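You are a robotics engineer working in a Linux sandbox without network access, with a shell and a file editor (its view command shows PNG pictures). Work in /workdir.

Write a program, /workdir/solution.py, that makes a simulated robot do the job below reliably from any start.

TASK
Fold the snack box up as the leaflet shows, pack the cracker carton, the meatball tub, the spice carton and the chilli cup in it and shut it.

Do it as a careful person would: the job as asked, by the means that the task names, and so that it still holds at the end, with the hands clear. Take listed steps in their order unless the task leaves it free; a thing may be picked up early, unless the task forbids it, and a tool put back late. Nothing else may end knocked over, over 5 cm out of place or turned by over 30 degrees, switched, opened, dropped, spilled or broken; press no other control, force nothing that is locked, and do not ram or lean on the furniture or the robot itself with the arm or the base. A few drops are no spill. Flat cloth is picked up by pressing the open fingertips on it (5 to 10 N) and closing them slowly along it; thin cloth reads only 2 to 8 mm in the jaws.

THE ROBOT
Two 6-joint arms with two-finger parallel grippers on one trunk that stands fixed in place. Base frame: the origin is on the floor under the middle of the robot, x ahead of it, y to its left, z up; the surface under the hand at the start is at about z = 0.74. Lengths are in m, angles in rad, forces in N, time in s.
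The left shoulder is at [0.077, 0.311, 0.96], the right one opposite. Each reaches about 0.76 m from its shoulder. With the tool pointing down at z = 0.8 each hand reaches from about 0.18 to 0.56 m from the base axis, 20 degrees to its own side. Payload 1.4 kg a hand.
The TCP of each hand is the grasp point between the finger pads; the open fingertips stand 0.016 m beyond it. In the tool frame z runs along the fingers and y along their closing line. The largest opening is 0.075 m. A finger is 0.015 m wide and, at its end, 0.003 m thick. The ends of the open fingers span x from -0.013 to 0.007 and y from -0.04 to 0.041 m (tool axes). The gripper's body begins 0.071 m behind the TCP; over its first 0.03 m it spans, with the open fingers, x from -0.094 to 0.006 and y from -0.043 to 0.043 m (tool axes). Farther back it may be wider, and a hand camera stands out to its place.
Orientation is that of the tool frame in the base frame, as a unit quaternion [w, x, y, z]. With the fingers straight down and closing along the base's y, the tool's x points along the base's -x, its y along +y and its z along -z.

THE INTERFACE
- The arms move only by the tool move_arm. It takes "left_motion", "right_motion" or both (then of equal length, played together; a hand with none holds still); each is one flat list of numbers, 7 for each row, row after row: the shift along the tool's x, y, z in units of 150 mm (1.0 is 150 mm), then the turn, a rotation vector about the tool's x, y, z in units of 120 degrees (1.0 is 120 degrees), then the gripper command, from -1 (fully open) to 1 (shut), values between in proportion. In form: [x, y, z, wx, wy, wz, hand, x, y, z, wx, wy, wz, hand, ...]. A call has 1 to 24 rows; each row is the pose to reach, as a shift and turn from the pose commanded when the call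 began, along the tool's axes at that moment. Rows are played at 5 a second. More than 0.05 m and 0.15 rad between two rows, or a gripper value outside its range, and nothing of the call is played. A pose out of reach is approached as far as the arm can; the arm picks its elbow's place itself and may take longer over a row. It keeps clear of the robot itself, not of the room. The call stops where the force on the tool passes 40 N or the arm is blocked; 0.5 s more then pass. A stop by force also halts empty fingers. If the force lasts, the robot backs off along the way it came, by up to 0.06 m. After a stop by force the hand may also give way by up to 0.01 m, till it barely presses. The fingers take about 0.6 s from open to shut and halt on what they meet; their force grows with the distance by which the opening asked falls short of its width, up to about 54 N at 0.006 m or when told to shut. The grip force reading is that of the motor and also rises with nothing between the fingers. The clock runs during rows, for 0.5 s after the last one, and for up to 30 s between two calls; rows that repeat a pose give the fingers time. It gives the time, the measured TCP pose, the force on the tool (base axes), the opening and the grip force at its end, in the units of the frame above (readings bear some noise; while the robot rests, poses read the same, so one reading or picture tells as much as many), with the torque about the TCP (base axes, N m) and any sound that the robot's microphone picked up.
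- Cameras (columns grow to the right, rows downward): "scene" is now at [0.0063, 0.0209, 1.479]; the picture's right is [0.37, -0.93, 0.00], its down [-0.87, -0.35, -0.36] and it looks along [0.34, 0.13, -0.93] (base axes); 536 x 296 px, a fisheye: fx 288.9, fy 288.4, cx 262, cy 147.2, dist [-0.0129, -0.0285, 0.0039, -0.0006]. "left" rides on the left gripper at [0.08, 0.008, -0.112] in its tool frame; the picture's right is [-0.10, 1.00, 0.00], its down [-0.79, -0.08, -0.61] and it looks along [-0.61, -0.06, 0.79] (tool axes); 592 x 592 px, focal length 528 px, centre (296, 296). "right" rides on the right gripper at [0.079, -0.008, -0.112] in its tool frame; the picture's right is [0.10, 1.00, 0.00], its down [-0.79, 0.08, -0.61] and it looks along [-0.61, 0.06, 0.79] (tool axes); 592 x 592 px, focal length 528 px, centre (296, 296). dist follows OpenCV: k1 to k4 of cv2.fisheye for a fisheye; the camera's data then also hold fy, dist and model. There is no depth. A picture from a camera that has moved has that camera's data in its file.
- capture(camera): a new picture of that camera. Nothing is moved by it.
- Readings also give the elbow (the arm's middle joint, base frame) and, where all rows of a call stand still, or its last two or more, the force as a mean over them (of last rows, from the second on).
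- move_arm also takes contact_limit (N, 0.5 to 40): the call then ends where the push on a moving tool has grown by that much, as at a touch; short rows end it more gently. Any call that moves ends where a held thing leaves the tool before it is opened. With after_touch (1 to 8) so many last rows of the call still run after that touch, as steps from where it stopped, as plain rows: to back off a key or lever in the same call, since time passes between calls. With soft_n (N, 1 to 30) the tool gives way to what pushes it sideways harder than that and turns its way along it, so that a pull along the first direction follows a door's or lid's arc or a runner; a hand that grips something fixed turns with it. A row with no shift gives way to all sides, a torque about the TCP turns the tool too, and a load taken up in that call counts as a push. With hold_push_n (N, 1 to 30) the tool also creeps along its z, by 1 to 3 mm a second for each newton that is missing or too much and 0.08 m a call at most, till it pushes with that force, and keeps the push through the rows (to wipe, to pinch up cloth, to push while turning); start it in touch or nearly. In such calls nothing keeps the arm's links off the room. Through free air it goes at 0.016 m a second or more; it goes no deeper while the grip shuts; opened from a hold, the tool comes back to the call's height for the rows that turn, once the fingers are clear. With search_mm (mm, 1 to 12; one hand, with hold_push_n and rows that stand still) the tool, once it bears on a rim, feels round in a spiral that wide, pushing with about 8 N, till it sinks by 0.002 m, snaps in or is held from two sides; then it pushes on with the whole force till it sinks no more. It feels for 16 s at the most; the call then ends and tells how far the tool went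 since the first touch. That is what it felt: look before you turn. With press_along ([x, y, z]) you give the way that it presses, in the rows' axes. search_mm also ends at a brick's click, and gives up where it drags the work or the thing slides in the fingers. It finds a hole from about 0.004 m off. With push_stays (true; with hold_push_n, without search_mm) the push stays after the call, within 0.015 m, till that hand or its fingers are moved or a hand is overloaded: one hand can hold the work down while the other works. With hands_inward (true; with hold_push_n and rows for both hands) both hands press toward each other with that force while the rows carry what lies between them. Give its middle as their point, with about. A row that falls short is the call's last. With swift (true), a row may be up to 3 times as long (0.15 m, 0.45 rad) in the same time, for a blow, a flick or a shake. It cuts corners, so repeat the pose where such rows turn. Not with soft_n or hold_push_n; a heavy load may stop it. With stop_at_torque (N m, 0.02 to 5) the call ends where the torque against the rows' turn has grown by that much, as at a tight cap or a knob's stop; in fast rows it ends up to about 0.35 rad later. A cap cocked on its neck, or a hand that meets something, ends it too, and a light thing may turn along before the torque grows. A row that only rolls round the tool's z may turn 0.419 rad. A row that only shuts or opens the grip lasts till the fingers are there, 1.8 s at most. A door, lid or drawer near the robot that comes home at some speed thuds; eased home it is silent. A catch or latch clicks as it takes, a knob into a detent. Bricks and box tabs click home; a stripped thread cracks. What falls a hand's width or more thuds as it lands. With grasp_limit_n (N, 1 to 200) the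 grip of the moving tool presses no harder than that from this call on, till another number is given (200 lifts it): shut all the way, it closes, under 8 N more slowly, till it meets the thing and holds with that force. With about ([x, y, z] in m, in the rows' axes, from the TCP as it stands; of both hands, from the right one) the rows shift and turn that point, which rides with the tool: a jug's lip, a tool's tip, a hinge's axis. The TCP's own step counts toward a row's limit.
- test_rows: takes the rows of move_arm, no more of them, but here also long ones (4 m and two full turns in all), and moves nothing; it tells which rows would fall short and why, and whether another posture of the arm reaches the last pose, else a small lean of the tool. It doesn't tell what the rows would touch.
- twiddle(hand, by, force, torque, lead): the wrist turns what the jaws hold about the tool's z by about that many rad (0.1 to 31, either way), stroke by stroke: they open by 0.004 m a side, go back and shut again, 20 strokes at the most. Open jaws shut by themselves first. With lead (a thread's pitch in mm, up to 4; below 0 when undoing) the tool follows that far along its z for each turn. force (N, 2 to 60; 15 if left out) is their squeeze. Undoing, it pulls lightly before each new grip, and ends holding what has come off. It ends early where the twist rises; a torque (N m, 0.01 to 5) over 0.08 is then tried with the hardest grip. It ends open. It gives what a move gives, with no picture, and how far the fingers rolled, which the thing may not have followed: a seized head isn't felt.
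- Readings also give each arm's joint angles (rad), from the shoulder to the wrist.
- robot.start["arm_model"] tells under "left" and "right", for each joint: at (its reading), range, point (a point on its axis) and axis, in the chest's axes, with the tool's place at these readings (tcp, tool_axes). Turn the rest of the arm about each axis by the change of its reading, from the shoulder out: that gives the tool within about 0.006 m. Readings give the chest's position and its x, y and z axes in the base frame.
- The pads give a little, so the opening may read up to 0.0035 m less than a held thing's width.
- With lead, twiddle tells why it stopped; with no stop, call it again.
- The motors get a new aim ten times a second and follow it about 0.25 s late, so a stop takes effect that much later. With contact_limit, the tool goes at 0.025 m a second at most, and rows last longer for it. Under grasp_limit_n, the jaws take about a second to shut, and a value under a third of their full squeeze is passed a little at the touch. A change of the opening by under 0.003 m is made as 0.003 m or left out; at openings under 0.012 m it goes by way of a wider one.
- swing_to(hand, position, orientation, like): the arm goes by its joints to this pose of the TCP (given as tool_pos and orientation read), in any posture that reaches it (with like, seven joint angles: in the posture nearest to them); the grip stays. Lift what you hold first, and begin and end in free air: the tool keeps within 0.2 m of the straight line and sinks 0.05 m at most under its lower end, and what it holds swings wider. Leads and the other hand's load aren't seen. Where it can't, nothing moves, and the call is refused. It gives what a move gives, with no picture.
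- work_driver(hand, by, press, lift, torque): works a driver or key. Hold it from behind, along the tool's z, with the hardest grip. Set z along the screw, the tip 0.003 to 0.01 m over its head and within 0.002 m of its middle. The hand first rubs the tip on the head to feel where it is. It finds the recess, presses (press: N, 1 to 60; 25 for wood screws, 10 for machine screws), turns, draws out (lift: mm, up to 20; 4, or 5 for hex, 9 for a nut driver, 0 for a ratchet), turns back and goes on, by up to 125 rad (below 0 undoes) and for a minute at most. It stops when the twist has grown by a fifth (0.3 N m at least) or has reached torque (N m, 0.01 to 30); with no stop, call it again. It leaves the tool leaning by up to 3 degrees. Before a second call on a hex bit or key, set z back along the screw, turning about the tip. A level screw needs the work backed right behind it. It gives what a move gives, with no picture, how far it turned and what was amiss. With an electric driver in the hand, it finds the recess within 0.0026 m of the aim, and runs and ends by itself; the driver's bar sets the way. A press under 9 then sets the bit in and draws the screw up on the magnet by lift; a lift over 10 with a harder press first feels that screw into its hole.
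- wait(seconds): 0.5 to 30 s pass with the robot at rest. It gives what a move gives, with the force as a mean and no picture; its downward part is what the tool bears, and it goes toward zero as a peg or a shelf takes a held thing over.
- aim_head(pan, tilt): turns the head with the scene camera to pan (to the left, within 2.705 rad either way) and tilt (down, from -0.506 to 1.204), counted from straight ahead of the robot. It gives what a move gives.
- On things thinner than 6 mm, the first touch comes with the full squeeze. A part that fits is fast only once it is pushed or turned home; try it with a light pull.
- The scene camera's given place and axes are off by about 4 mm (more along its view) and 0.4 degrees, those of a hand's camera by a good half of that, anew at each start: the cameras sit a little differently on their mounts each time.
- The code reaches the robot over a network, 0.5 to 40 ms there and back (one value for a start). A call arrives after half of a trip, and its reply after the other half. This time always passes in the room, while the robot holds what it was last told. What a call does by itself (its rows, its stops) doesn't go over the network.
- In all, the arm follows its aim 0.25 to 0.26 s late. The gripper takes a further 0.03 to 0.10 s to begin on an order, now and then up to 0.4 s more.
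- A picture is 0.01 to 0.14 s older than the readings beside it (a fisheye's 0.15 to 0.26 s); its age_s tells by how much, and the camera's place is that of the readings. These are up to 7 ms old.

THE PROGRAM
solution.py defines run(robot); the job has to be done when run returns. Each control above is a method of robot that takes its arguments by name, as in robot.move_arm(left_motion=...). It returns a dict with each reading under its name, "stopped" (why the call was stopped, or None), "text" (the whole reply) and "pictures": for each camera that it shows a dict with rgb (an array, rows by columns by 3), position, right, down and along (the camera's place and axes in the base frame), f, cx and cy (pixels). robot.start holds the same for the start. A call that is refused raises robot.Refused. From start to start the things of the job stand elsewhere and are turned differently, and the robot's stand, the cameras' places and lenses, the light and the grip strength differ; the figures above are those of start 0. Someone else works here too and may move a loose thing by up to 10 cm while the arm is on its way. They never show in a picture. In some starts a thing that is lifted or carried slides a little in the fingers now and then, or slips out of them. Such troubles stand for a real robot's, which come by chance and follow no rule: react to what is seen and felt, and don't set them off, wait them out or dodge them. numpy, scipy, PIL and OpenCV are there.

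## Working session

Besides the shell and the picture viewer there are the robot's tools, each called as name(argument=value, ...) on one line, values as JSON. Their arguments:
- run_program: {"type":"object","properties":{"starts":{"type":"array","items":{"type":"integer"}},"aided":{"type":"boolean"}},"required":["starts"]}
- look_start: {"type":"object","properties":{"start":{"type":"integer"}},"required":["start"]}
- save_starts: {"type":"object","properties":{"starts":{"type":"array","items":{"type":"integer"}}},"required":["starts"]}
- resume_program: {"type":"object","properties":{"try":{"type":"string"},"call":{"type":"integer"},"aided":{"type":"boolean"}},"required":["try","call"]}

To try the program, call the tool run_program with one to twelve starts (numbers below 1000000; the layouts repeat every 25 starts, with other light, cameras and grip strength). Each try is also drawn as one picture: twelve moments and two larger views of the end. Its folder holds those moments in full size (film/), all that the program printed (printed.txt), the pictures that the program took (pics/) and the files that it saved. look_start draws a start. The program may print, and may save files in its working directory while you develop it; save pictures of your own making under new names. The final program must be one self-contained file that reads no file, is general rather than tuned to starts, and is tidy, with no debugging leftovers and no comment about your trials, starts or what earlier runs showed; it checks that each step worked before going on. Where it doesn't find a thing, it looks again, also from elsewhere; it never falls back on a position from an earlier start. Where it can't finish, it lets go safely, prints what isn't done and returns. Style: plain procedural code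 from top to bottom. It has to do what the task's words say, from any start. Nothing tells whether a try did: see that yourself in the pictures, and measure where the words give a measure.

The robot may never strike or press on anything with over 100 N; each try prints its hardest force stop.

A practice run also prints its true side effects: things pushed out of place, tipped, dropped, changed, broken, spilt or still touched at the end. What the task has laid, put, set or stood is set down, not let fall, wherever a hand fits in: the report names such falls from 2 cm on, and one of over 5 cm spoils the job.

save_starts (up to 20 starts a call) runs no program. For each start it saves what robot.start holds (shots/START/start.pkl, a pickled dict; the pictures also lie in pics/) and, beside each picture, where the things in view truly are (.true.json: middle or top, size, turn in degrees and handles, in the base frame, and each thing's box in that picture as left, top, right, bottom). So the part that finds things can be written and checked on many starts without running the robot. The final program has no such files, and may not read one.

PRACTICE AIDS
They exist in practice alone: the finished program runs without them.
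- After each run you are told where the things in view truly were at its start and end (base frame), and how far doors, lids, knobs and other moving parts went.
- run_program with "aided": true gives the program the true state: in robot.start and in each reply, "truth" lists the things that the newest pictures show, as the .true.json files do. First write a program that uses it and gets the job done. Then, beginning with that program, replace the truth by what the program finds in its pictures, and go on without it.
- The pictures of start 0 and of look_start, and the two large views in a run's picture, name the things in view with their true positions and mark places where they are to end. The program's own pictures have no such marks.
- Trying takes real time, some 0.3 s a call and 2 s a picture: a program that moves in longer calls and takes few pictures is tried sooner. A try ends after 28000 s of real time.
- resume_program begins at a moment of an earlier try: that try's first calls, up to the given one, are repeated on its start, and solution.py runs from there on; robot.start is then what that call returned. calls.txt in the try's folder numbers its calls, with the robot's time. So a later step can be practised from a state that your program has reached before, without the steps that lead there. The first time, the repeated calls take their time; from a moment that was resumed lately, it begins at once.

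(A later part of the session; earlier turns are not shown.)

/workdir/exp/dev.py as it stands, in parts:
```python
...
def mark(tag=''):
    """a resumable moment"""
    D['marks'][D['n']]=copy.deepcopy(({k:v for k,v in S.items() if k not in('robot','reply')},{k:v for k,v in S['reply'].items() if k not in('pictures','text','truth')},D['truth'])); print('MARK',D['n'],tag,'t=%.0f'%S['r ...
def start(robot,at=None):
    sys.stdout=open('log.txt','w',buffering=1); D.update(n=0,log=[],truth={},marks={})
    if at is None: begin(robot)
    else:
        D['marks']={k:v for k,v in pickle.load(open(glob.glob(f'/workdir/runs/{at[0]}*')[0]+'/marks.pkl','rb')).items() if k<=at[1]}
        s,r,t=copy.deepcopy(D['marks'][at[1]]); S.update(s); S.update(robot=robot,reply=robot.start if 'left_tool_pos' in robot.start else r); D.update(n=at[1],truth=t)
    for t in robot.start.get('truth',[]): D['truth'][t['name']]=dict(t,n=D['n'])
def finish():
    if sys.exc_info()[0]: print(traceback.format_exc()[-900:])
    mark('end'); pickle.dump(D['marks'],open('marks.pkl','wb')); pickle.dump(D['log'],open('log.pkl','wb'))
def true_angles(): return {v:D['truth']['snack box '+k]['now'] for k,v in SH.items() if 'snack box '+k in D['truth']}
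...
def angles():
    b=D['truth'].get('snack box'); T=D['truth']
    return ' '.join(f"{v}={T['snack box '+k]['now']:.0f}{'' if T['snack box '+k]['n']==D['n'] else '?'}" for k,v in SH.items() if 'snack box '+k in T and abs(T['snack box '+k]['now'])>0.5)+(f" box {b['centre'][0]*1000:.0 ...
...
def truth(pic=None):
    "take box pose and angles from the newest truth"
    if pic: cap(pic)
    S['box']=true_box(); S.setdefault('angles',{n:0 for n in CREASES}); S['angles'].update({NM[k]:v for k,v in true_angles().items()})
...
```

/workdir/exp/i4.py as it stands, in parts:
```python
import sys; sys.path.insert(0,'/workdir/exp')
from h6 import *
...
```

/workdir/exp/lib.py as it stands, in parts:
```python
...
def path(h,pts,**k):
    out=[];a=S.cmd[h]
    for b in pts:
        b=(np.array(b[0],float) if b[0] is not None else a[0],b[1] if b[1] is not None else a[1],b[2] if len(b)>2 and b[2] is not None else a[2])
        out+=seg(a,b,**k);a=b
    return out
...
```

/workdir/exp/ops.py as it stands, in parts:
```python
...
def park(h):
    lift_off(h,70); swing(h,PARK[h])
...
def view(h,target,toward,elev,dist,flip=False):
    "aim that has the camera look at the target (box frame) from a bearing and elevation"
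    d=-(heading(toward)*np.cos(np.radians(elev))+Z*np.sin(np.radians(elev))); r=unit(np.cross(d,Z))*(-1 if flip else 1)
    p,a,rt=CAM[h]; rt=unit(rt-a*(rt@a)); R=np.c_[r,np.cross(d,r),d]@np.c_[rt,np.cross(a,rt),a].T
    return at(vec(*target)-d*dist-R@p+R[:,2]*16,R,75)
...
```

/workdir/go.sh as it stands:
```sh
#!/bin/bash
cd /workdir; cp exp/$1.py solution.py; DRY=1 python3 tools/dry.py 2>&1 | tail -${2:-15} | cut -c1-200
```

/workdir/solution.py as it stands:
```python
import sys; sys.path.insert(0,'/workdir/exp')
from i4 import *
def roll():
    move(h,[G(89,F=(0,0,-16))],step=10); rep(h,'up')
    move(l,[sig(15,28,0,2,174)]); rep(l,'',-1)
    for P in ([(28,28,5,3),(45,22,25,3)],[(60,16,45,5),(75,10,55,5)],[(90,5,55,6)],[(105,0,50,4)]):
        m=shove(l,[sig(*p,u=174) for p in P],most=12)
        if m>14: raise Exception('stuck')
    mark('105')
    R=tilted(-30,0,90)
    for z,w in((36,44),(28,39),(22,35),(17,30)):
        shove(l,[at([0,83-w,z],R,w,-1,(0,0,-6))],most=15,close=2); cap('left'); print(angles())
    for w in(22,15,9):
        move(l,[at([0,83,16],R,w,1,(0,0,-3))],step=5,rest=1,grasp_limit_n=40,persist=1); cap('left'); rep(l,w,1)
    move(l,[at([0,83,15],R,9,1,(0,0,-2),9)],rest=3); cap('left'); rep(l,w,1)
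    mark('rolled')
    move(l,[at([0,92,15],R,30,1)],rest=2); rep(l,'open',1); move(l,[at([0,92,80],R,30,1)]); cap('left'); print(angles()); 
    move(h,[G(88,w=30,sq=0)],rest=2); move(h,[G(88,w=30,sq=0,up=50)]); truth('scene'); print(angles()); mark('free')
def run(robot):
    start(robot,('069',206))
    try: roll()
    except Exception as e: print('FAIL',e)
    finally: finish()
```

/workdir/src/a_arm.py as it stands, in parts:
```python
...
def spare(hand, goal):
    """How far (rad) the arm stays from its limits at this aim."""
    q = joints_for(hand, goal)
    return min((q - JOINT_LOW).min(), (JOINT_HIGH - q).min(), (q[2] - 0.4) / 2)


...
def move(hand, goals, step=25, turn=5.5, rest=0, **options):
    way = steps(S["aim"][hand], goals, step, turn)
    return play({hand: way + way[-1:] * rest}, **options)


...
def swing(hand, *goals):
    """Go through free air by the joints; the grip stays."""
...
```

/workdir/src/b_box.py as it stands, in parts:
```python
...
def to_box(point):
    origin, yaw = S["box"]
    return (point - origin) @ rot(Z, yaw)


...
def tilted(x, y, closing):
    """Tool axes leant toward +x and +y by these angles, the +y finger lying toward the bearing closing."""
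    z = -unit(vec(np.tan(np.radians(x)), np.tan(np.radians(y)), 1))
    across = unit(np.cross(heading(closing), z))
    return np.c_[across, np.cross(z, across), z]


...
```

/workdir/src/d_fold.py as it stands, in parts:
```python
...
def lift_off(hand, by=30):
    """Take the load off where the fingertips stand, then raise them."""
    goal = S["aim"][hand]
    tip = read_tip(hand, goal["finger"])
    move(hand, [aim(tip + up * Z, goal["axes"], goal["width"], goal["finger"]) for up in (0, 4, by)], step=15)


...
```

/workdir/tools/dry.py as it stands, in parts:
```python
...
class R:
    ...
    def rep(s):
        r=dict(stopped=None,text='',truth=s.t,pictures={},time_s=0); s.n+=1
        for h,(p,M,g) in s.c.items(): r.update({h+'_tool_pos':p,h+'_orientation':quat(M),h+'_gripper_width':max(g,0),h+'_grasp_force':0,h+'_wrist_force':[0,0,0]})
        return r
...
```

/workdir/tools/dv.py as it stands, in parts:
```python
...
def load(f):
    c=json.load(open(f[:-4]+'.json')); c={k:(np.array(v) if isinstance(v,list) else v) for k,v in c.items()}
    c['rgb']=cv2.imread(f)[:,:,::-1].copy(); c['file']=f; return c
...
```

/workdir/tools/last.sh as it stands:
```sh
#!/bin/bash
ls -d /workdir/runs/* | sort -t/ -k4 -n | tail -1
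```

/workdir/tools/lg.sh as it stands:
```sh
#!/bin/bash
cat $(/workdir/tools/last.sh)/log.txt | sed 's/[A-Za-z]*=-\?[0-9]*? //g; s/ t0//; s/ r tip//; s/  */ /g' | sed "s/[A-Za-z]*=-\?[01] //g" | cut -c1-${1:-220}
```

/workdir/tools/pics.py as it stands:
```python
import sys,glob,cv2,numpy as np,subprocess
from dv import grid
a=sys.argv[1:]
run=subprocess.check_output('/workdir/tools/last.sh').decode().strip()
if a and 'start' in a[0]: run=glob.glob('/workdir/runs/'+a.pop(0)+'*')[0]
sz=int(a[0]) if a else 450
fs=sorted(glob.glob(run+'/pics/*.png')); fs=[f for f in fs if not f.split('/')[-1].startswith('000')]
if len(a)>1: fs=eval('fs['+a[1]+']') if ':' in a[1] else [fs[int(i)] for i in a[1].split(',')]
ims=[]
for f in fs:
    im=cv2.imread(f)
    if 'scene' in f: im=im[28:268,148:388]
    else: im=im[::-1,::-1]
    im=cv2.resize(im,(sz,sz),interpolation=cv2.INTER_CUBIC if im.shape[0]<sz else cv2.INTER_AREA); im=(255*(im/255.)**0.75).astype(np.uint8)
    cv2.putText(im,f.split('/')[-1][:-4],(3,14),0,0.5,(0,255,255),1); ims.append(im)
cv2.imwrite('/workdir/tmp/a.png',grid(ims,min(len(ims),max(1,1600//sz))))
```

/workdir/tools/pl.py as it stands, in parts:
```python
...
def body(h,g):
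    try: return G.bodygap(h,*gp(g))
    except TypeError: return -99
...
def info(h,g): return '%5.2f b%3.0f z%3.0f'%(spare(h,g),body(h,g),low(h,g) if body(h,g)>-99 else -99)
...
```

```bash
cd /workdir; tools/lg.sh; cd tools; python3 pics.py 320
```

```text
207 up [ 90.4 -53.5 21.6] F [ -0. 0.4 -15.4] w 2.1 52.3 | Sn=75 Sf=89 Efn=91 Eff=90 FW=90 WT=5 IW=4 box 370 -234 0 y0
208 l tip [-2.3 75.9 86.7] F [-0.7 -1.2 1. ] w 0.0 33.0 | Sn=75 Sf=89 Efn=90 Eff=90 FW=90 WT=5 IW=4 box 370 -234 0 y0
210 need 4.1 miss 3.4 l tip [-4.4 58.3 82.8] F [ 0.9 -3.6 -3.4] w 24.6 0.1 | Sn=75 Sf=89 Efn=96 Eff=90 FW=91 WT=24 IW=13 box 369 -235 0 y1
212 need 4.5 miss -1.2 l tip [-5. 42.4 63.3] F [ 0.9 -1.6 -4.9] w 55.4 0.0 | Sn=81 Sf=89 Efn=107 Eff=91 FW=91 WT=62 IW=13 box 369 -235 0 y1
213 need 5.1 miss -4.4 l tip [-5.2 41.3 49.8] F [ 0.6 -0. -5.6] w 55.5 0.4 | Sn=90 Sf=89 Efn=105 Eff=90 FW=90 WT=83 IW=13 box 369 -235 0 y1
214 need 4.1 miss 0.7 l tip [-4.2 42.4 44.9] F [ 1. 0.4 -4.6] w 50.5 0.1 | Sn=92 Sf=89 Efn=102 Eff=90 FW=90 WT=91 IW=13 box 369 -235 0 y1
MARK 214 105 t=326
217 need 8.3 miss 1.6 l tip [-3.7 44.8 37.6] F [ 0.9 -0.9 -8.9] w 44.4 0.0 | Sn=92 Sf=89 Efn=97 Eff=91 FW=90 WT=92 IW=25 box 369 -235 0 y1
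Sn=92 Sf=89 Efn=97 Eff=91 FW=90 WT=92 IW=25 box 369 -235 0 y1
219 need 5.8 miss -1.2 l tip [-1.5 43.2 26.8] F [-0.1 0.1 -5.9] w 39.4 1.2 | Sn=90 Sf=90 Efn=90 Eff=90 FW=89 WT=96 IW=34 box 370 -235 0 y1
Sn=90 Sf=90 Efn=90 Eff=90 FW=89 WT=96 IW=34 box 370 -235 0 y1
222 need 2.9 miss -18.0 l tip [-4.4 52.5 4. ] F [-2. 2. -1.] w 33.3 0.5 | Sn=90 Sf=90 Efn=90 Eff=90 FW=89 WT=96 IW=58 box 370 -235 0 y1
Sn=90 Sf=90 Efn=90 Eff=90 FW=89 WT=96 IW=58 box 370 -235 0 y1
224 need 3.6 miss -12.0 l tip [-2.9 54.3 5. ] F [-0.8 1.2 -3.1] w 27.8 6.6 | Sn=90 Sf=90 Efn=90 Eff=90 FW=89 WT=96 IW=61 box 370 -234 0 y1
Sn=90 Sf=90 Efn=90 Eff=90 FW=89 WT=96 IW=61 box 370 -234 0 y1
227 22 l tip [-1.8 81.5 6.5] F [-0.8 1.1 -0.3] w 22.2 17.3 | Sn=89 Sf=89 Efn=90 Eff=90 FW=89 WT=86 IW=78 box 370 -234 0 y0
 >> 228 stopped in row 2 (left hand): the held thing left the tool; the commanded pose is now the measured one
233 15 l tip [-2. 81.5 7.1] F [-0.4 0.8 -0.7] w 13.5 8.0 | Sn=88 Sf=89 Efn=90 Eff=90 FW=89 WT=71 IW=104 box 370 -234 1 y0 t1
 >> 234 stopped in row 2 (left hand): the held thing left the tool; the commanded pose is now the measured one
239 9 l tip [-1.1 81.8 6.3] F [-1.2 1.3 0.2] w 8.5 52.4 | Sn=88 Sf=89 Efn=90 Eff=90 FW=90 WT=72 IW=109 box 370 -233 1 y0
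241 9 l tip [-2.9 80.7 6.6] F [-0.6 0.9 0.1] w 8.4 51.7 | Sn=88 Sf=89 Efn=90 Eff=90 FW=90 WT=72 IW=108 box 370 -233 1 y0
MARK 241 rolled t=344
242 open l tip [ 0.4 93.7 15.3] F [ 0.3 -0.2 -0.3] w 30.4 0.0 | Sn=88 Sf=89 Efn=90 Eff=90 FW=90 WT=70 IW=108 box 370 -233 0 y0
Sn=88 Sf=89 Efn=90 Eff=90 FW=90 WT=70 IW=108 box 370 -233 0 y0
 >> 245 stopped in row 2 (right hand): the force on the tool passed its limit at 40 N (the readings are from after the stop); the commanded pose is now the measured one
Sn=88 Sf=89 Efn=90 Eff=90 FW=90 WT=70 IW=108 box 359 -232 0 y0
MARK 249 free t=350
MARK 249 end t=350
```

```bash
cd /workdir; python3 - <<'EOF'
import pickle
L=pickle.load(open('runs/070_start4/log.pkl','rb'))
print({k for e in L for k in e})
for e in L:
    for k in e:
        if 'sound' in k or 'hear' in k: print(e['n'],k,e[k])
print(L[-1]['truth']['snack box inner wall']); print(L[-1]['truth']['snack box'])
EOF
grep -i -E "click|sound|thud" runs/070_start4/calls.txt | head; tail -3 runs/070_start4/calls.txt | cut -c1-300
```

```text
{'stopped in row 2 (right hand)', 'right_wrist_force', 'right_ft_torque', 'args', 'left_mean force', 'head pan, tilt', 'left_ft_torque', 'left_elbow', 'right_joint angles', 'chest position', "right joints allow a turn about the tool's z of", 'truth', 'stopped', 'right_elbow', 'n', 'left_orientation', 'sent0', 'right_mean force', 'name', 'left_tool_pos', 'stopped in row 2 (left hand)', 'time_s', 'left_wrist_force', "left joints allow a turn about the tool's z of", 'left_grasp_force', 'right_grasp_force', 'chest axes', 'right_tool_pos', 'right_orientation', 'right_gripper_width', 'left_joint angles', 'stops so far', 'taken', 'left_gripper_width'}
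{'name': 'snack box inner wall', 'centre': [0.359, -0.158, 0.769], 'handles': [[0.359, -0.158, 0.753]], 'moves': 'turns', 'axis': [1.0, 0.0, 0.0], 'pivot': [0.359, -0.157, 0.793], 'now': 108.3, 'shut_open': [90.0, 0.0], 'n': 249}
{'name': 'snack box', 'centre': [0.359, -0.232, 0.741], 'size': [0.183, 0.163, 0.003], 'yaw': 180.0, 'tilt': 0, 'foot_top_z': [0.74, 0.743], 'n': 249}
247 349.0 s swing_to
248 350.2 s move_arm
249 350.2 s capture
```

View /workdir/tmp/a.png

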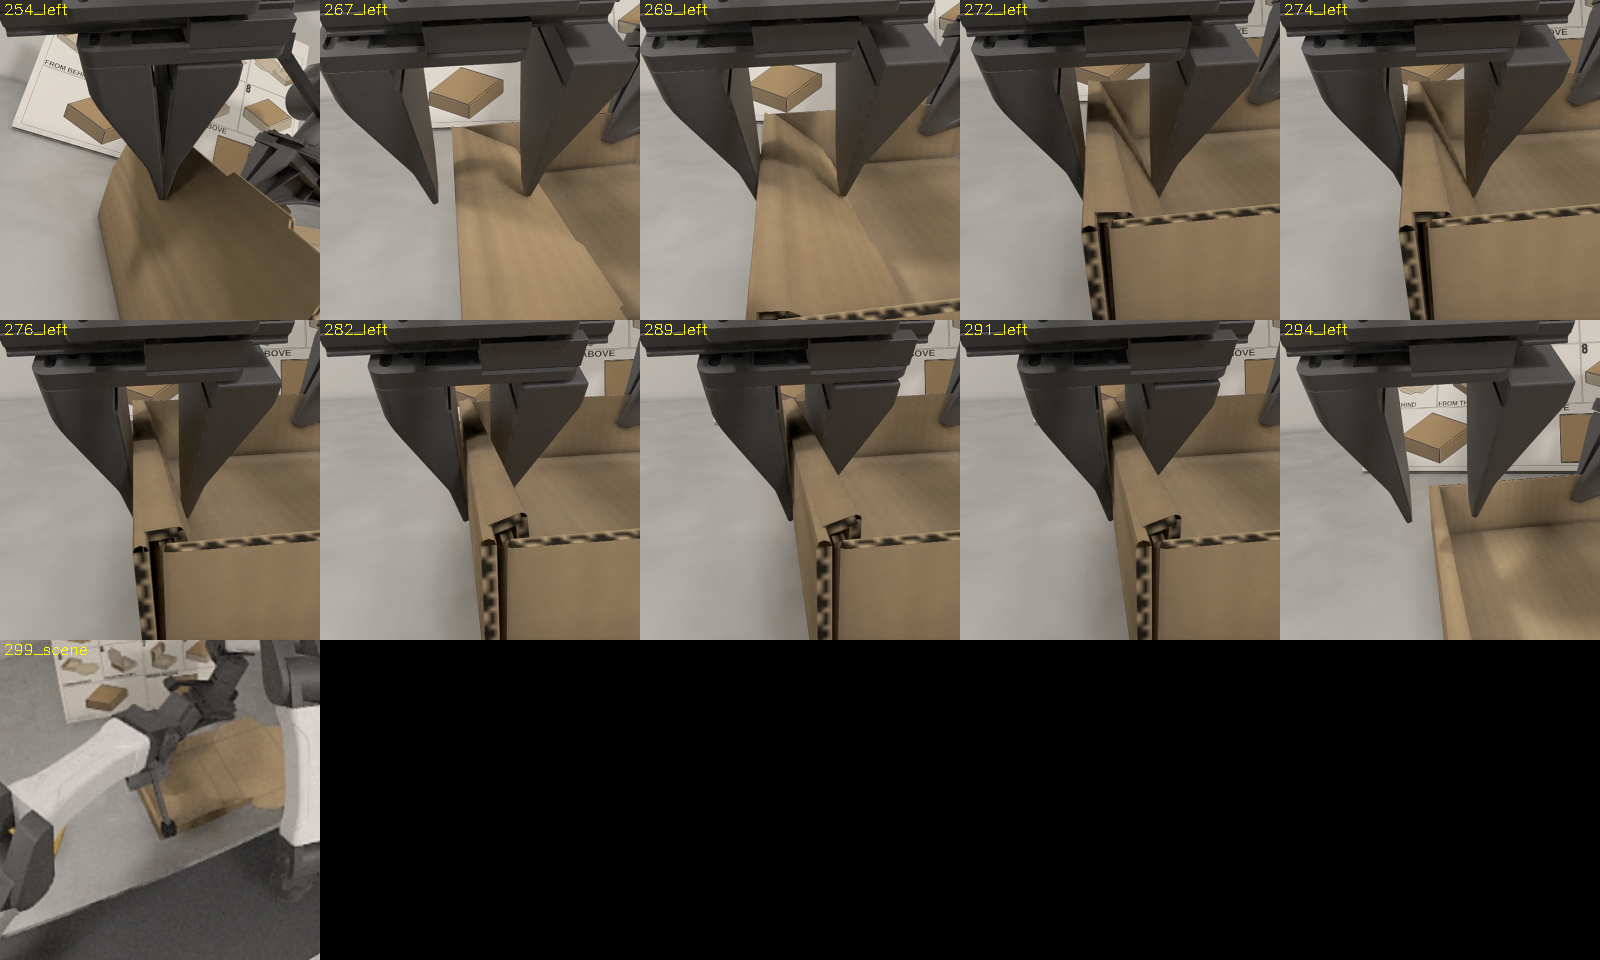

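```bash
cd /workdir; cat > exp/i6.py <<'EOF'
import sys; sys.path.insert(0,'/workdir/exp')
from i4 import *
def run(robot):
    start(robot,('070',249))
    try:
        R=tilted(-20,15,0)
        move(l,[at([0,77,75],R,0)],rest=2); move(l,[at([0,77,54],R,0)],step=6); cap('left'); rep(l,'over')
        for F in(2,5,8,12,16):
            move(l,[at([0,77,52],R,0,0,(0,0,-F))]); rep(l,F)
        cap('left'); lift_off(l,30); cap('left'); print(angles()); truth('scene'); mark('pressed')
    except Exception as e: print('FAIL',e)
    finally: finish()
EOF
./go.sh i6 12
```

```text
(no output)
```

resume_program(try="070_start4", call=249, aided=true)

```text
start 4: the program ran to its end; ended at 362 s after 12 calls; force stops 1, the hardest at 40 N; side effects: none; picture: runs/071_start4/film.png
truly, at the start (base frame, m): snack box middle [0.392, -0.187, 0.741], turned -180.0 degrees; cracker carton middle [0.344, 0.103, 0.761], turned 144.0 degrees; snack box inside top [0.392, -0.189, 0.743], turned -180.0 degrees; meatball tub middle [0.513, 0.233, 0.762], turned 144.0 degrees; spice carton middle [0.437, 0.128, 0.76], turned 144.0 degrees; chilli cup middle [0.414, 0.225, 0.761], turned 144.0 degrees; snack box right front ear middle [0.275, -0.08, 0.741], turned to -0.0 degrees (shut 90.0, open 0.0); snack box right side middle [0.275, -0.187, 0.741], turned to 0.0 degrees (shut 90.0, open 0.0); goods board middle [0.426, 0.173, 0.746], turned 144.0 degrees; snack box front wall middle [0.391, -0.081, 0.741], turned to -0.0 degrees (shut 90.0, open 0.0); snack box wall top middle [0.391, -0.053, 0.741], turned to -0.0 degrees (shut 90.0, open 0.0); snack box inner wall middle [0.391, -0.025, 0.741], turned to -0.0 degrees (shut 90.0, open 0.0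); snack box right back ear middle [0.276, -0.293, 0.741], turned to 0.0 degrees (shut 90.0, open 0.0); snack box back wall middle [0.392, -0.293, 0.741], turned to -0.0 degrees (shut 90.0, open 0.0); snack box left front ear middle [0.507, -0.079, 0.741], turned to -0.0 degrees (shut 90.0, open 0.0); snack box left side middle [0.508, -0.186, 0.741], turned to 0.0 degrees (shut 90.0, open 0.0)
truly, at the end (base frame, m): snack box middle [0.359, -0.232, 0.741], turned 180.0 degrees; snack box inside top [0.359, -0.234, 0.743], turned 180.0 degrees; meatball tub middle [0.513, 0.233, 0.762], turned 144.0 degrees; snack box wall top middle [0.359, -0.154, 0.792], turned to 70.1 degrees (shut 90.0, open 0.0); snack box inner wall middle [0.359, -0.158, 0.769], turned to 107.7 degrees (shut 90.0, open 0.0); snack box front wall middle [0.359, -0.15, 0.766], turned to 89.7 degrees (shut 90.0, open 0.0); snack box left back ear middle [0.451, -0.338, 0.766], turned to -0.5 degrees (shut 90.0, open 0.0); snack box left side middle [0.451, -0.232, 0.766], turned to 88.7 degrees (shut 90.0, open 0.0); snack box right side middle [0.267, -0.232, 0.766], turned to 88.3 degrees (shut 90.0, open 0.0); snack box back wall middle [0.359, -0.338, 0.741], turned to -0.0 degrees (shut 90.0, open 0.0); snack box left lid wing middle [0.464, -0.443, 0.742], turned to 1.2 degrees (shut 90.0, open 0.0); snack box lid middle [0.359, -0.439, 0.741], turned to -0.0 degrees (shut 90.0, open 0.0); snack box right back ear middle [0.266, -0.338, 0.766], turned to -0.8 degrees (shut 90.0, open 0.0); snack box leaflet middle [0.692, -0.283, 0.873], turned -102.0 degrees; snack box right lid wing middle [0.253, -0.442, 0.742], turned to 0.1 degrees (shut 90.0, open 0.0); snack box lid flap middle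 [0.359, -0.536, 0.742], turned to 0.1 degrees (shut 90.0, open 0.0)
truly, parts that move: snack box right front ear turns from 90 (shut) to 0 (open) degrees: -0 at the start, -0 to -0 on the way, -0 at the end; snack box right side turns from 90 (shut) to 0 (open) degrees: 0 at the start, 0 to 91.6 on the way, 88.3 at the end; snack box front wall turns from 90 (shut) to 0 (open) degrees: -0 at the start, -0 to 90.6 on the way, 89.7 at the end; snack box wall top turns from 90 (shut) to 0 (open) degrees: -0 at the start, -0 to 96.8 on the way, 70.1 at the end; snack box inner wall turns from 90 (shut) to 0 (open) degrees: -0 at the start, -0 to 108.8 on the way, 107.7 at the end; snack box right back ear turns from 90 (shut) to 0 (open) degrees: 0 at the start, -0.8 to 0 on the way, -0.8 at the end; snack box back wall turns from 90 (shut) to 0 (open) degrees: -0 at the start, -0 to -0 on the way, -0 at the end; snack box left front ear turns from 90 (shut) to 0 (open) degrees: -0 at the start, -0 to -0 on the way, -0 at the end
```

```bash
cd /workdir; tools/lg.sh; cd tools; python3 pics.py 400 1:4
```

```text
252 over l tip [-0.4 77.7 54. ] F [ 0.2 -0.2 -0.3] w 0.0 11.9 | Sn=88 Sf=89 FW=90 WT=70 IW=108 box 359 -232 0 y0
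253 2 l tip [-0.9 77.6 52.6] F [ 0.2 -0.1 -2.2] w 0.0 11.8 | Sn=88 Sf=89 FW=90 WT=70 IW=108 box 359 -232 0 y0
254 5 l tip [-0.6 78. 52.2] F [ 0.2 -0.1 -5. ] w 0.0 12.0 | Sn=88 Sf=89 FW=90 WT=70 IW=108 box 359 -232 0 y0
255 8 l tip [-2.8 77.3 50.8] F [ 0.3 -0. -8. ] w 0.0 12.0 | Sn=88 Sf=89 FW=90 WT=70 IW=108 box 359 -232 0 y0
256 12 l tip [-1.9 78.9 50.1] F [ 0.6 -0.3 -12.2] w 0.0 11.8 | Sn=88 Sf=89 FW=90 WT=70 IW=108 box 359 -232 0 y0
257 16 l tip [-4. 79.2 49.5] F [ 0.2 0.2 -15.4] w 0.0 12.1 | Sn=88 Sf=89 FW=90 WT=70 IW=108 box 359 -232 0 y0
Sn=88 Sf=89 FW=90 WT=70 IW=108 box 359 -232 0 y0
MARK 261 pressed t=362
MARK 261 end t=362
```

```bash
cd /workdir; cat > exp/i7.py <<'EOF'
import sys; sys.path.insert(0,'/workdir/exp')
from i4 import *
def run(robot):
    start(robot,('071',261))
    try:
        park(l); move(h,[dict(S['aim'][h],tip=S['aim'][h]['tip']+60*Z,width=75)])
        for t,b,e,d in(((50,73,8),-110,25,175),((-50,73,8),-130,25,175),((-91,76,25),-170,15,175)):
            g=view(h,t,b,e,d); print(spare(h,g),to_box(g['tip']))
            if spare(h,g)>0.02: swing(h,dict(g,tip=g['tip']+70*Z)); move(h,[g]); cap(h); move(h,[dict(g,tip=g['tip']+70*Z)])
    except Exception as e: print('FAIL',e)
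    finally: finish()
EOF
./go.sh i7 12; cat log.txt tools/log.txt 2>/dev/null | tail -5; cat tools/dry.py | head -40
```

```text
"""kinematic dry run of solution.py with the guard model"""
import sys,os,re,runpy,pickle,traceback,glob
sys.path[:0]=['/workdir/tools','/workdir/exp']
from kin import *
from guard import armgap,bodygap
def mat(q): return Rot.from_quat([q[1],q[2],q[3],q[0]]).as_matrix()
def quat(R): q=Rot.from_matrix(R).as_quat(); return [q[3],*q[:3]]
rv=lambda R:Rot.from_matrix(R).as_rotvec(); ex=lambda v:Rot.from_rotvec(v).as_matrix()
src=open('/workdir/solution.py').read(); m=re.search(r"start\(robot,\('(\w+)',(\d+)\)",src)
class R:
    class Refused(Exception): pass
    def __init__(s):
        if m:
            st,r,t=pickle.load(open(glob.glob(f'/workdir/runs/{m[1]}*')[0]+'/marks.pkl','rb'))[int(m[2])]; s.n=int(m[2]); s.t=list(t.values())
            s.c={h:(st['sent'][h][0]/1000,st['sent'][h][1],st['aim'][h]['width']/1000) for h in('left','right')}
        else:
            r=pickle.load(open('/workdir/shots/4/start.pkl','rb')); s.n=0; s.t=list(pickle.load(open('/workdir/runs/025_start4/log.pkl','rb'))[-1]['alltruth'].values())
            s.c={h:(np.array(r[h+'_tool_pos']),mat(r[h+'_orientation']),.075) for h in('left','right')}
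        s.start=s.rep(); s.n-=1
    def rep(s):
        r=dict(stopped=None,text='',truth=s.t,pictures={},time_s=0); s.n+=1
        for h,(p,M,g) in s.c.items(): r.update({h+'_tool_pos':p,h+'_orientation':quat(M),h+'_gripper_width':max(g,0),h+'_grasp_force':0,h+'_wrist_force':[0,0,0]})
        return r
    def check(s,hs):
        for h in hs:
            q=ik(h,*s.c[h][:2])
            if q is None or margin(h,*s.c[h][:2])<0 or q[2]<0.3: return f'{h} unreachable {s.c[h][0].round(3)} q={q if q is None else q.round(2)}'
            if bodygap(h,*s.c[h])<4: return f'{h} body {bodygap(h,*s.c[h]):.0f}'
        if armgap(s.c['left'],s.c['right'])<4: return f"arms {armgap(s.c['left'],s.c['right']):.0f}"
    def warn(s,w):
        if w: print('call',s.n+1,[f'{f.name}:{f.lineno}' for f in traceback.extract_stack() if f.filename.endswith('solution.py') or ('/src/' in f.filename and 'a_arm' not in f.filename)],w,file=sys.stderr)
    def move_arm(s,**k):
        hs=[h for h in s.c if h+'_motion' in k]; c0=dict(s.c); W=[]
        for i in range(len(k[hs[0]+'_motion'])//7):
            for h in hs:
                r=np.array(k[h+'_motion'][7*i:7*i+7]); p,M,_=c0[h]; new=(p+M@r[:3]*0.15,M@ex(r[3:6]*np.radians(120)),(1-r[6])*0.0375)
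                w=rv(s.c[h][1].T@new[1]); f=3 if k.get('swift') else 1
                if np.linalg.norm(new[0]-s.c[h][0])>0.05*f or np.linalg.norm(w)>0.15*f: W.append(f'row {i} too long')
                s.c[h]=new
            try: w=s.check(hs)
```

```bash
cd /workdir; cat > tmp/p2.py <<'EOF'
import sys; sys.path.insert(0,'/workdir/tools')
from pl import *
from ops import view
S['box']=(vec(359,-232,740),0)
for h in HANDS:
  for t in((50,73,8),(-50,73,8)):
    for b in(-70,-90,-110,-130,-150):
      for e in(25,35,45):
       for fl in(False,True):
        g=view(h,t,b,e,175,fl)
        if spare(h,g)>0.05 and body(h,g)>5 and to_box(g['tip'])[2]>15: print(h,t,b,e,fl,info(h,g),to_box(g['tip']))
EOF
python3 tmp/p2.py | head -50
```

```text
right (50, 73, 8) -90 45 False  0.16 b170 z-72 [50.2 66.3 36.9]
right (-50, 73, 8) -90 45 False  0.21 b 75 z-78 [-49.8  66.3  36.9]
```

```bash
cd /workdir; sed -i 's/175,fl/230,fl/; s/for fl in(False,True)/for fl in(True,)/; s/for e in(25,35,45)/for e in(35,45,55)/' tmp/p2.py; python3 tmp/p2.py | head -50
```

```text
left (-50, 73, 8) -150 45 True  0.06 b 30 z135 [-107.8   39.4   53.7]
left (-50, 73, 8) -150 55 True  0.10 b 63 z146 [-100.1   43.9   64.6]
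right (50, 73, 8) -70 35 True  0.39 b195 z117 [75.3  2.7 41.1]
right (50, 73, 8) -70 45 True  0.50 b187 z135 [73.   9.2 53.6]
right (50, 73, 8) -70 55 True  0.61 b178 z146 [69.9 17.6 64.7]
right (50, 73, 8) -90 35 True  0.75 b181 z117 [49.8 -1.7 41.1]
right (50, 73, 8) -90 45 True  0.73 b181 z135 [49.8  5.2 53.6]
right (50, 73, 8) -90 55 True  0.68 b183 z146 [49.8 14.1 64.7]
right (50, 73, 8) -110 35 True  0.85 b152 z117 [24.2  2.9 41.1]
right (50, 73, 8) -110 45 True  0.78 b161 z135 [26.6  9.3 53.6]
right (50, 73, 8) -110 55 True  0.69 b170 z146 [29.6 17.8 64.7]
right (50, 73, 8) -130 35 True  0.81 b106 z117 [ 1.8 15.9 41.1]
right (50, 73, 8) -130 45 True  0.81 b135 z135 [ 6.2 21.2 53.6]
right (50, 73, 8) -130 55 True  0.69 b167 z146 [12.  28.1 64.7]
right (50, 73, 8) -150 35 True  0.74 b 65 z117 [-14.8  35.9  41.1]
right (50, 73, 8) -150 45 True  0.83 b104 z135 [-8.9 39.3 53.6]
right (50, 73, 8) -150 55 True  0.68 b141 z146 [-1.1 43.8 64.7]
right (-50, 73, 8) -70 35 True  0.44 b 97 z117 [-24.7   2.7  41.1]
right (-50, 73, 8) -70 45 True  0.59 b 88 z135 [-27.    9.2  53.6]
right (-50, 73, 8) -70 55 True  0.73 b 79 z146 [-30.1  17.6  64.7]
right (-50, 73, 8) -90 35 True  0.67 b 81 z117 [-50.2  -1.7  41.1]
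right (-50, 73, 8) -90 45 True  0.75 b 82 z135 [-50.2   5.2  53.6]
right (-50, 73, 8) -90 55 True  0.85 b 85 z146 [-50.2  14.1  64.7]
right (-50, 73, 8) -110 35 True  0.53 b 53 z117 [-75.8   2.9  41.1]
right (-50, 73, 8) -110 45 True  0.67 b 62 z135 [-73.4   9.3  53.6]
right (-50, 73, 8) -110 55 True  0.84 b 73 z146 [-70.4  17.8  64.7]
right (-50, 73, 8) -130 35 True  0.42 b 21 z117 [-98.2  15.9  41.1]
right (-50, 73, 8) -130 45 True  0.62 b 52 z135 [-93.8  21.2  53.6]
right (-50, 73, 8) -130 55 True  0.83 b 70 z146 [-88.   28.1  64.7]
right (-50, 73, 8) -150 45 True  0.59 b 30 z135 [-108.9   39.3   53.6]
right (-50, 73, 8) -150 55 True  0.82 b 63 z146 [-101.1   43.8   64.7]
```

```bash
cd /workdir; cat > exp/i7.py <<'EOF'
import sys; sys.path.insert(0,'/workdir/exp')
from i4 import *
def run(robot):
    start(robot,('071',261))
    try:
        park(l); move(h,[dict(S['aim'][h],tip=S['aim'][h]['tip']+60*Z,width=75)])
        for t,b,e,d in(((50,73,8),-90,35,185),((-50,73,8),-90,35,185),((-50,73,8),-130,45,200)):
            g=view(h,t,b,e,d,True)
            swing(h,dict(g,tip=g['tip']+70*Z)); move(h,[g]); cap(h); move(h,[dict(g,tip=g['tip']+70*Z)])
    except Exception as e: print('FAIL',e)
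    finally: finish()
EOF
./go.sh i7 12
```

```text
(no output)
```

resume_program(try="071_start4", call=261, aided=true)

```text
start 4: the program ran to its end; ended at 392 s after 18 calls; force stops 1, the hardest at 40 N; side effects: none; picture: runs/072_start4/film.png
truly, at the start (base frame, m): snack box middle [0.392, -0.187, 0.741], turned -180.0 degrees; cracker carton middle [0.344, 0.103, 0.761], turned 144.0 degrees; snack box inside top [0.392, -0.189, 0.743], turned -180.0 degrees; meatball tub middle [0.513, 0.233, 0.762], turned 144.0 degrees; spice carton middle [0.437, 0.128, 0.76], turned 144.0 degrees; chilli cup middle [0.414, 0.225, 0.761], turned 144.0 degrees; snack box right front ear middle [0.275, -0.08, 0.741], turned to -0.0 degrees (shut 90.0, open 0.0); snack box right side middle [0.275, -0.187, 0.741], turned to 0.0 degrees (shut 90.0, open 0.0); goods board middle [0.426, 0.173, 0.746], turned 144.0 degrees; snack box front wall middle [0.391, -0.081, 0.741], turned to -0.0 degrees (shut 90.0, open 0.0); snack box wall top middle [0.391, -0.053, 0.741], turned to -0.0 degrees (shut 90.0, open 0.0); snack box inner wall middle [0.391, -0.025, 0.741], turned to -0.0 degrees (shut 90.0, open 0.0); snack box right back ear middle [0.276, -0.293, 0.741], turned to 0.0 degrees (shut 90.0, open 0.0); snack box back wall middle [0.392, -0.293, 0.741], turned to -0.0 degrees (shut 90.0, open 0.0); snack box left front ear middle [0.507, -0.079, 0.741], turned to -0.0 degrees (shut 90.0, open 0.0); snack box left side middle [0.508, -0.186, 0.741], turned to 0.0 degrees (shut 90.0, open 0.0)
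truly, at the end (base frame, m): snack box middle [0.364, -0.231, 0.741], turned 179.0 degrees; cracker carton middle [0.344, 0.103, 0.761], turned 144.0 degrees; snack box inside top [0.364, -0.232, 0.743], turned 179.0 degrees; meatball tub middle [0.513, 0.233, 0.762], turned 144.0 degrees; spice carton middle [0.437, 0.128, 0.76], turned 144.0 degrees; chilli cup middle [0.414, 0.225, 0.761], turned 144.0 degrees; snack box right side middle [0.272, -0.228, 0.766], turned to 88.3 degrees (shut 90.0, open 0.0); snack box right front ear middle [0.303, -0.151, 0.767], turned to 89.6 degrees (shut 90.0, open 0.0); snack box wall top middle [0.366, -0.152, 0.792], turned to 70.0 degrees (shut 90.0, open 0.0); snack box inner wall middle [0.366, -0.156, 0.769], turned to 107.4 degrees (shut 90.0, open 0.0); snack box front wall middle [0.366, -0.149, 0.766], turned to 89.7 degrees (shut 90.0, open 0.0); snack box right back ear middle [0.269, -0.334, 0.766], turned to -0.8 degrees (shut 90.0, open 0.0); snack box back wall middle [0.362, -0.337, 0.742], turned to 0.1 degrees (shut 90.0, open 0.0); snack box left side middle [0.457, -0.233, 0.766], turned to 88.3 degrees (shut 90.0, open 0.0); snack box right lid wing middle [0.254, -0.439, 0.742], turned to 0.3 degrees (shut 90.0, open 0.0); snack box lid middle [0.36, -0.438, 0.742], turned to -0.1 degrees (shut 90.0, open 0.0)
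truly, parts that move: snack box right front ear turns from 90 (shut) to 0 (open) degrees: -0 at the start, -0 to 89.6 on the way, 89.6 at the end; snack box right side turns from 90 (shut) to 0 (open) degrees: 0 at the start, 0 to 88.3 on the way, 88.3 at the end; snack box front wall turns from 90 (shut) to 0 (open) degrees: -0 at the start, -0 to 89.8 on the way, 89.7 at the end; snack box wall top turns from 90 (shut) to 0 (open) degrees: -0 at the start, -0 to 70.2 on the way, 70 at the end; snack box inner wall turns from 90 (shut) to 0 (open) degrees: -0 at the start, -0 to 108.3 on the way, 107.4 at the end; snack box right back ear turns from 90 (shut) to 0 (open) degrees: 0 at the start, -0.8 to 0 on the way, -0.8 at the end; snack box back wall turns from 90 (shut) to 0 (open) degrees: -0 at the start, -0 to 0.1 on the way, 0.1 at the end; snack box left front ear turns from 90 (shut) to 0 (open) degrees: -0 at the start, -0 to 89.6 on the way, 89.6 at the end
```

```bash
cd /workdir; cd tools; python3 pics.py 530 -3:
```

```text
(no output)
```

View /workdir/tmp/a.png

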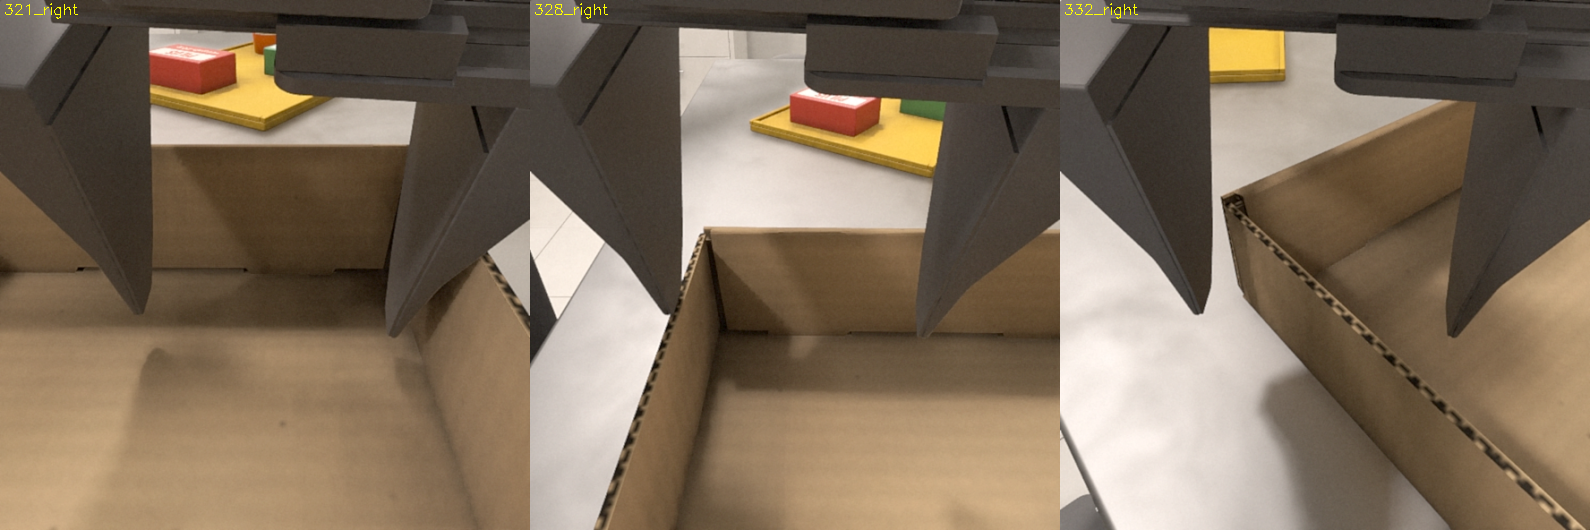

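```bash
cd /workdir; cat > exp/i8.py <<'EOF'
import sys; sys.path.insert(0,'/workdir/exp')
from i4 import *
def fine(): print('   ',{k:v for k,v in true_angles().items() if k in('FW','WT','IW')})
def run(robot):
    start(robot,('071',261))
    try:
        R=tilted(-30,0,90)
        move(l,[at([0,78,75],R,30)],rest=1); move(l,[at([0,78,20],R,30)]); move(l,[at([0,78,20],R,15)],rest=1); cap('left'); rep(l); mark('around')
        for N in(7,12,18,25):
            move(l,[at([0,78,20],R,9,0,(0,0,-2),9)],rest=5,grasp_limit_n=N); rep(l,N); fine()
        for F in(5,10):
            move(l,[at([0,78,20],R,9,0,(0,0,-F),9)],rest=1); rep(l,F); fine()
        move(l,[at([0,78,20],R,9,0,(0,0,-2),9)],rest=1)
        for N in(12,6,2):
            move(l,[at([0,78,20],R,9,0,(0,0,-2),9)],rest=3,grasp_limit_n=N); rep(l,N); fine()
        move(l,[at([0,78,20],R,20)],rest=2); rep(l); fine()
        cap('left'); move(l,[at([0,78,75],R,30)]); truth('scene'); mark('pressed')
    except Exception as e: print('FAIL',e)
    finally: finish()
EOF
./go.sh i8 12
```

```text
(no output)
```

resume_program(try="071_start4", call=261, aided=true)

```text
start 4: the program ran to its end; ended at 385 s after 18 calls; force stops 0; side effects: none; picture: runs/073_start4/film.png
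truly, at the start (base frame, m): snack box middle [0.392, -0.187, 0.741], turned -180.0 degrees; cracker carton middle [0.344, 0.103, 0.761], turned 144.0 degrees; snack box inside top [0.392, -0.189, 0.743], turned -180.0 degrees; meatball tub middle [0.513, 0.233, 0.762], turned 144.0 degrees; spice carton middle [0.437, 0.128, 0.76], turned 144.0 degrees; chilli cup middle [0.414, 0.225, 0.761], turned 144.0 degrees; snack box right front ear middle [0.275, -0.08, 0.741], turned to -0.0 degrees (shut 90.0, open 0.0); snack box right side middle [0.275, -0.187, 0.741], turned to 0.0 degrees (shut 90.0, open 0.0); goods board middle [0.426, 0.173, 0.746], turned 144.0 degrees; snack box front wall middle [0.391, -0.081, 0.741], turned to -0.0 degrees (shut 90.0, open 0.0); snack box wall top middle [0.391, -0.053, 0.741], turned to -0.0 degrees (shut 90.0, open 0.0); snack box inner wall middle [0.391, -0.025, 0.741], turned to -0.0 degrees (shut 90.0, open 0.0); snack box right back ear middle [0.276, -0.293, 0.741], turned to 0.0 degrees (shut 90.0, open 0.0); snack box back wall middle [0.392, -0.293, 0.741], turned to -0.0 degrees (shut 90.0, open 0.0); snack box left front ear middle [0.507, -0.079, 0.741], turned to -0.0 degrees (shut 90.0, open 0.0); snack box left side middle [0.508, -0.186, 0.741], turned to 0.0 degrees (shut 90.0, open 0.0)
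truly, at the end (base frame, m): snack box middle [0.358, -0.23, 0.742], turned 180.0 degrees; snack box inside top [0.358, -0.232, 0.743], turned 180.0 degrees; meatball tub middle [0.513, 0.233, 0.762], turned 144.0 degrees; snack box wall top middle [0.359, -0.152, 0.792], turned to 73.1 degrees (shut 90.0, open 0.0); snack box inner wall middle [0.359, -0.155, 0.768], turned to 105.7 degrees (shut 90.0, open 0.0); snack box front wall middle [0.359, -0.148, 0.766], turned to 89.7 degrees (shut 90.0, open 0.0); snack box right front ear middle [0.296, -0.151, 0.767], turned to 89.6 degrees (shut 90.0, open 0.0); snack box left back ear middle [0.45, -0.336, 0.766], turned to -0.5 degrees (shut 90.0, open 0.0); snack box left side middle [0.45, -0.231, 0.766], turned to 88.5 degrees (shut 90.0, open 0.0); snack box right side middle [0.266, -0.229, 0.766], turned to 88.5 degrees (shut 90.0, open 0.0); snack box back wall middle [0.358, -0.336, 0.742], turned to -0.0 degrees (shut 90.0, open 0.0); snack box left lid wing middle [0.463, -0.441, 0.742], turned to 1.2 degrees (shut 90.0, open 0.0); snack box lid middle [0.357, -0.437, 0.741], turned to 0.0 degrees (shut 90.0, open 0.0); snack box right back ear middle [0.265, -0.335, 0.766], turned to -0.8 degrees (shut 90.0, open 0.0); snack box leaflet middle [0.692, -0.283, 0.873], turned -102.0 degrees; snack box right lid wing middle [0.251, -0.44, 0.742], turned to 0.1 degrees (shut 90.0, open 0.0)
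truly, parts that move: snack box right front ear turns from 90 (shut) to 0 (open) degrees: -0 at the start, -0 to 89.6 on the way, 89.6 at the end; snack box right side turns from 90 (shut) to 0 (open) degrees: 0 at the start, 0 to 88.5 on the way, 88.5 at the end; snack box front wall turns from 90 (shut) to 0 (open) degrees: -0 at the start, -0 to 89.9 on the way, 89.7 at the end; snack box wall top turns from 90 (shut) to 0 (open) degrees: -0 at the start, -0 to 73.1 on the way, 73.1 at the end; snack box inner wall turns from 90 (shut) to 0 (open) degrees: -0 at the start, -0 to 108.1 on the way, 105.7 at the end; snack box right back ear turns from 90 (shut) to 0 (open) degrees: 0 at the start, -0.8 to 0 on the way, -0.8 at the end; snack box back wall turns from 90 (shut) to 0 (open) degrees: -0 at the start, -0.1 to 0.1 on the way, -0 at the end; snack box left front ear turns from 90 (shut) to 0 (open) degrees: -0 at the start, -0 to -0 on the way, -0 at the end
```

```bash
cd /workdir; tools/lg.sh
```

```text
265 l tip [-0.2 79.3 20. ] F [ 0.3 -0.3 -0.3] w 15.0 0.1 | Sn=88 Sf=89 Efn=90 FW=90 WT=70 IW=108 box 359 -232 0 y0
MARK 265 around t=368
266 7 l tip [-2.8 79.1 17.7] F [-0.2 0.3 -1. ] w 9.2 6.2 | Sn=88 Sf=88 Efn=90 FW=90 WT=72 IW=108 box 358 -230 1 y0
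 {'FW': 89.9, 'WT': 72.1, 'IW': 108.1}
267 12 l tip [-1.4 80.4 17. ] F [-0.3 0.1 -1. ] w 9.2 9.9 | Sn=88 Sf=88 Efn=90 FW=90 WT=72 IW=108 box 358 -230 1 y0
 {'FW': 89.9, 'WT': 72.3, 'IW': 107.9}
268 18 l tip [-2.4 80.5 18. ] F [ 0.4 -0.3 -2. ] w 9.0 14.9 | Sn=88 Sf=88 Efn=90 FW=90 WT=72 IW=108 box 358 -230 1 y0
 {'FW': 89.9, 'WT': 72.5, 'IW': 107.7}
269 25 l tip [-1. 80.8 17.3] F [-0. -0. -1.3] w 8.9 24.6 | Sn=88 Sf=88 Efn=90 FW=90 WT=72 IW=108 box 358 -230 1 y-1
 {'FW': 89.9, 'WT': 72.5, 'IW': 107.7}
270 5 l tip [-3.7 79.4 16.5] F [-0.2 0.3 -3.9] w 8.9 24.5 | Sn=88 Sf=88 Efn=90 FW=90 WT=72 IW=108 box 358 -230 1 y-1
 {'FW': 89.9, 'WT': 72.5, 'IW': 107.7}
271 10 l tip [-3.4 80.8 15.3] F [ 0. 0.2 -8.9] w 8.9 24.8 | Sn=88 Sf=88 Efn=90 FW=90 WT=73 IW=108 box 358 -230 1 y-1
 {'FW': 89.9, 'WT': 72.6, 'IW': 107.6}
273 12 l tip [-1.3 80.3 17.6] F [-0.1 0.1 -1.2] w 9.2 12.0 | Sn=88 Sf=88 Efn=90 FW=90 WT=73 IW=108 box 358 -230 0 y0
 {'FW': 89.9, 'WT': 72.7, 'IW': 107.5}
274 6 l tip [-1.6 79.6 17.6] F [ 0. -0. -1.6] w 9.3 6.0 | Sn=88 Sf=88 Efn=90 FW=90 WT=73 IW=107 box 358 -230 1 y0
 {'FW': 89.9, 'WT': 72.8, 'IW': 107.4}
275 2 l tip [-1.4 79.7 17.6] F [-0.1 0.1 -1.3] w 9.3 5.8 | Sn=88 Sf=88 Efn=90 FW=90 WT=73 IW=107 box 358 -230 1 y0
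 {'FW': 89.9, 'WT': 72.8, 'IW': 107.4}
276 l tip [ 1.3 75.6 21.4] F [-0.1 0.2 -0.3] w 20.3 0.0 | Sn=88 Sf=88 Efn=90 FW=90 WT=73 IW=106 box 358 -230 1 y0
 {'FW': 89.7, 'WT': 73.1, 'IW': 105.7}
MARK 279 pressed t=384
MARK 279 end t=384
```

```bash
cd /workdir; cat > exp/i9.py <<'EOF'
import sys; sys.path.insert(0,'/workdir/exp')
from i8 import *
def run(robot):
    start(robot,('073',279))
    try:
        R=tilted(-20,10,90)
        move(l,[at([0,75,75],R,0)],rest=2); move(l,[at([0,75,55],R,0)],step=6); cap('left'); rep(l,'over')
        for F in(2,5,8,12,16,20):
            move(l,[at([0,75,52],R,0,0,(0,0,-F))]); rep(l,F); fine()
        cap('left'); lift_off(l,30); cap('left'); fine(); truth('scene'); mark('pressed')
    except Exception as e: print('FAIL',e)
    finally: finish()
EOF
./go.sh i9 12
```

```text
(no output)
```

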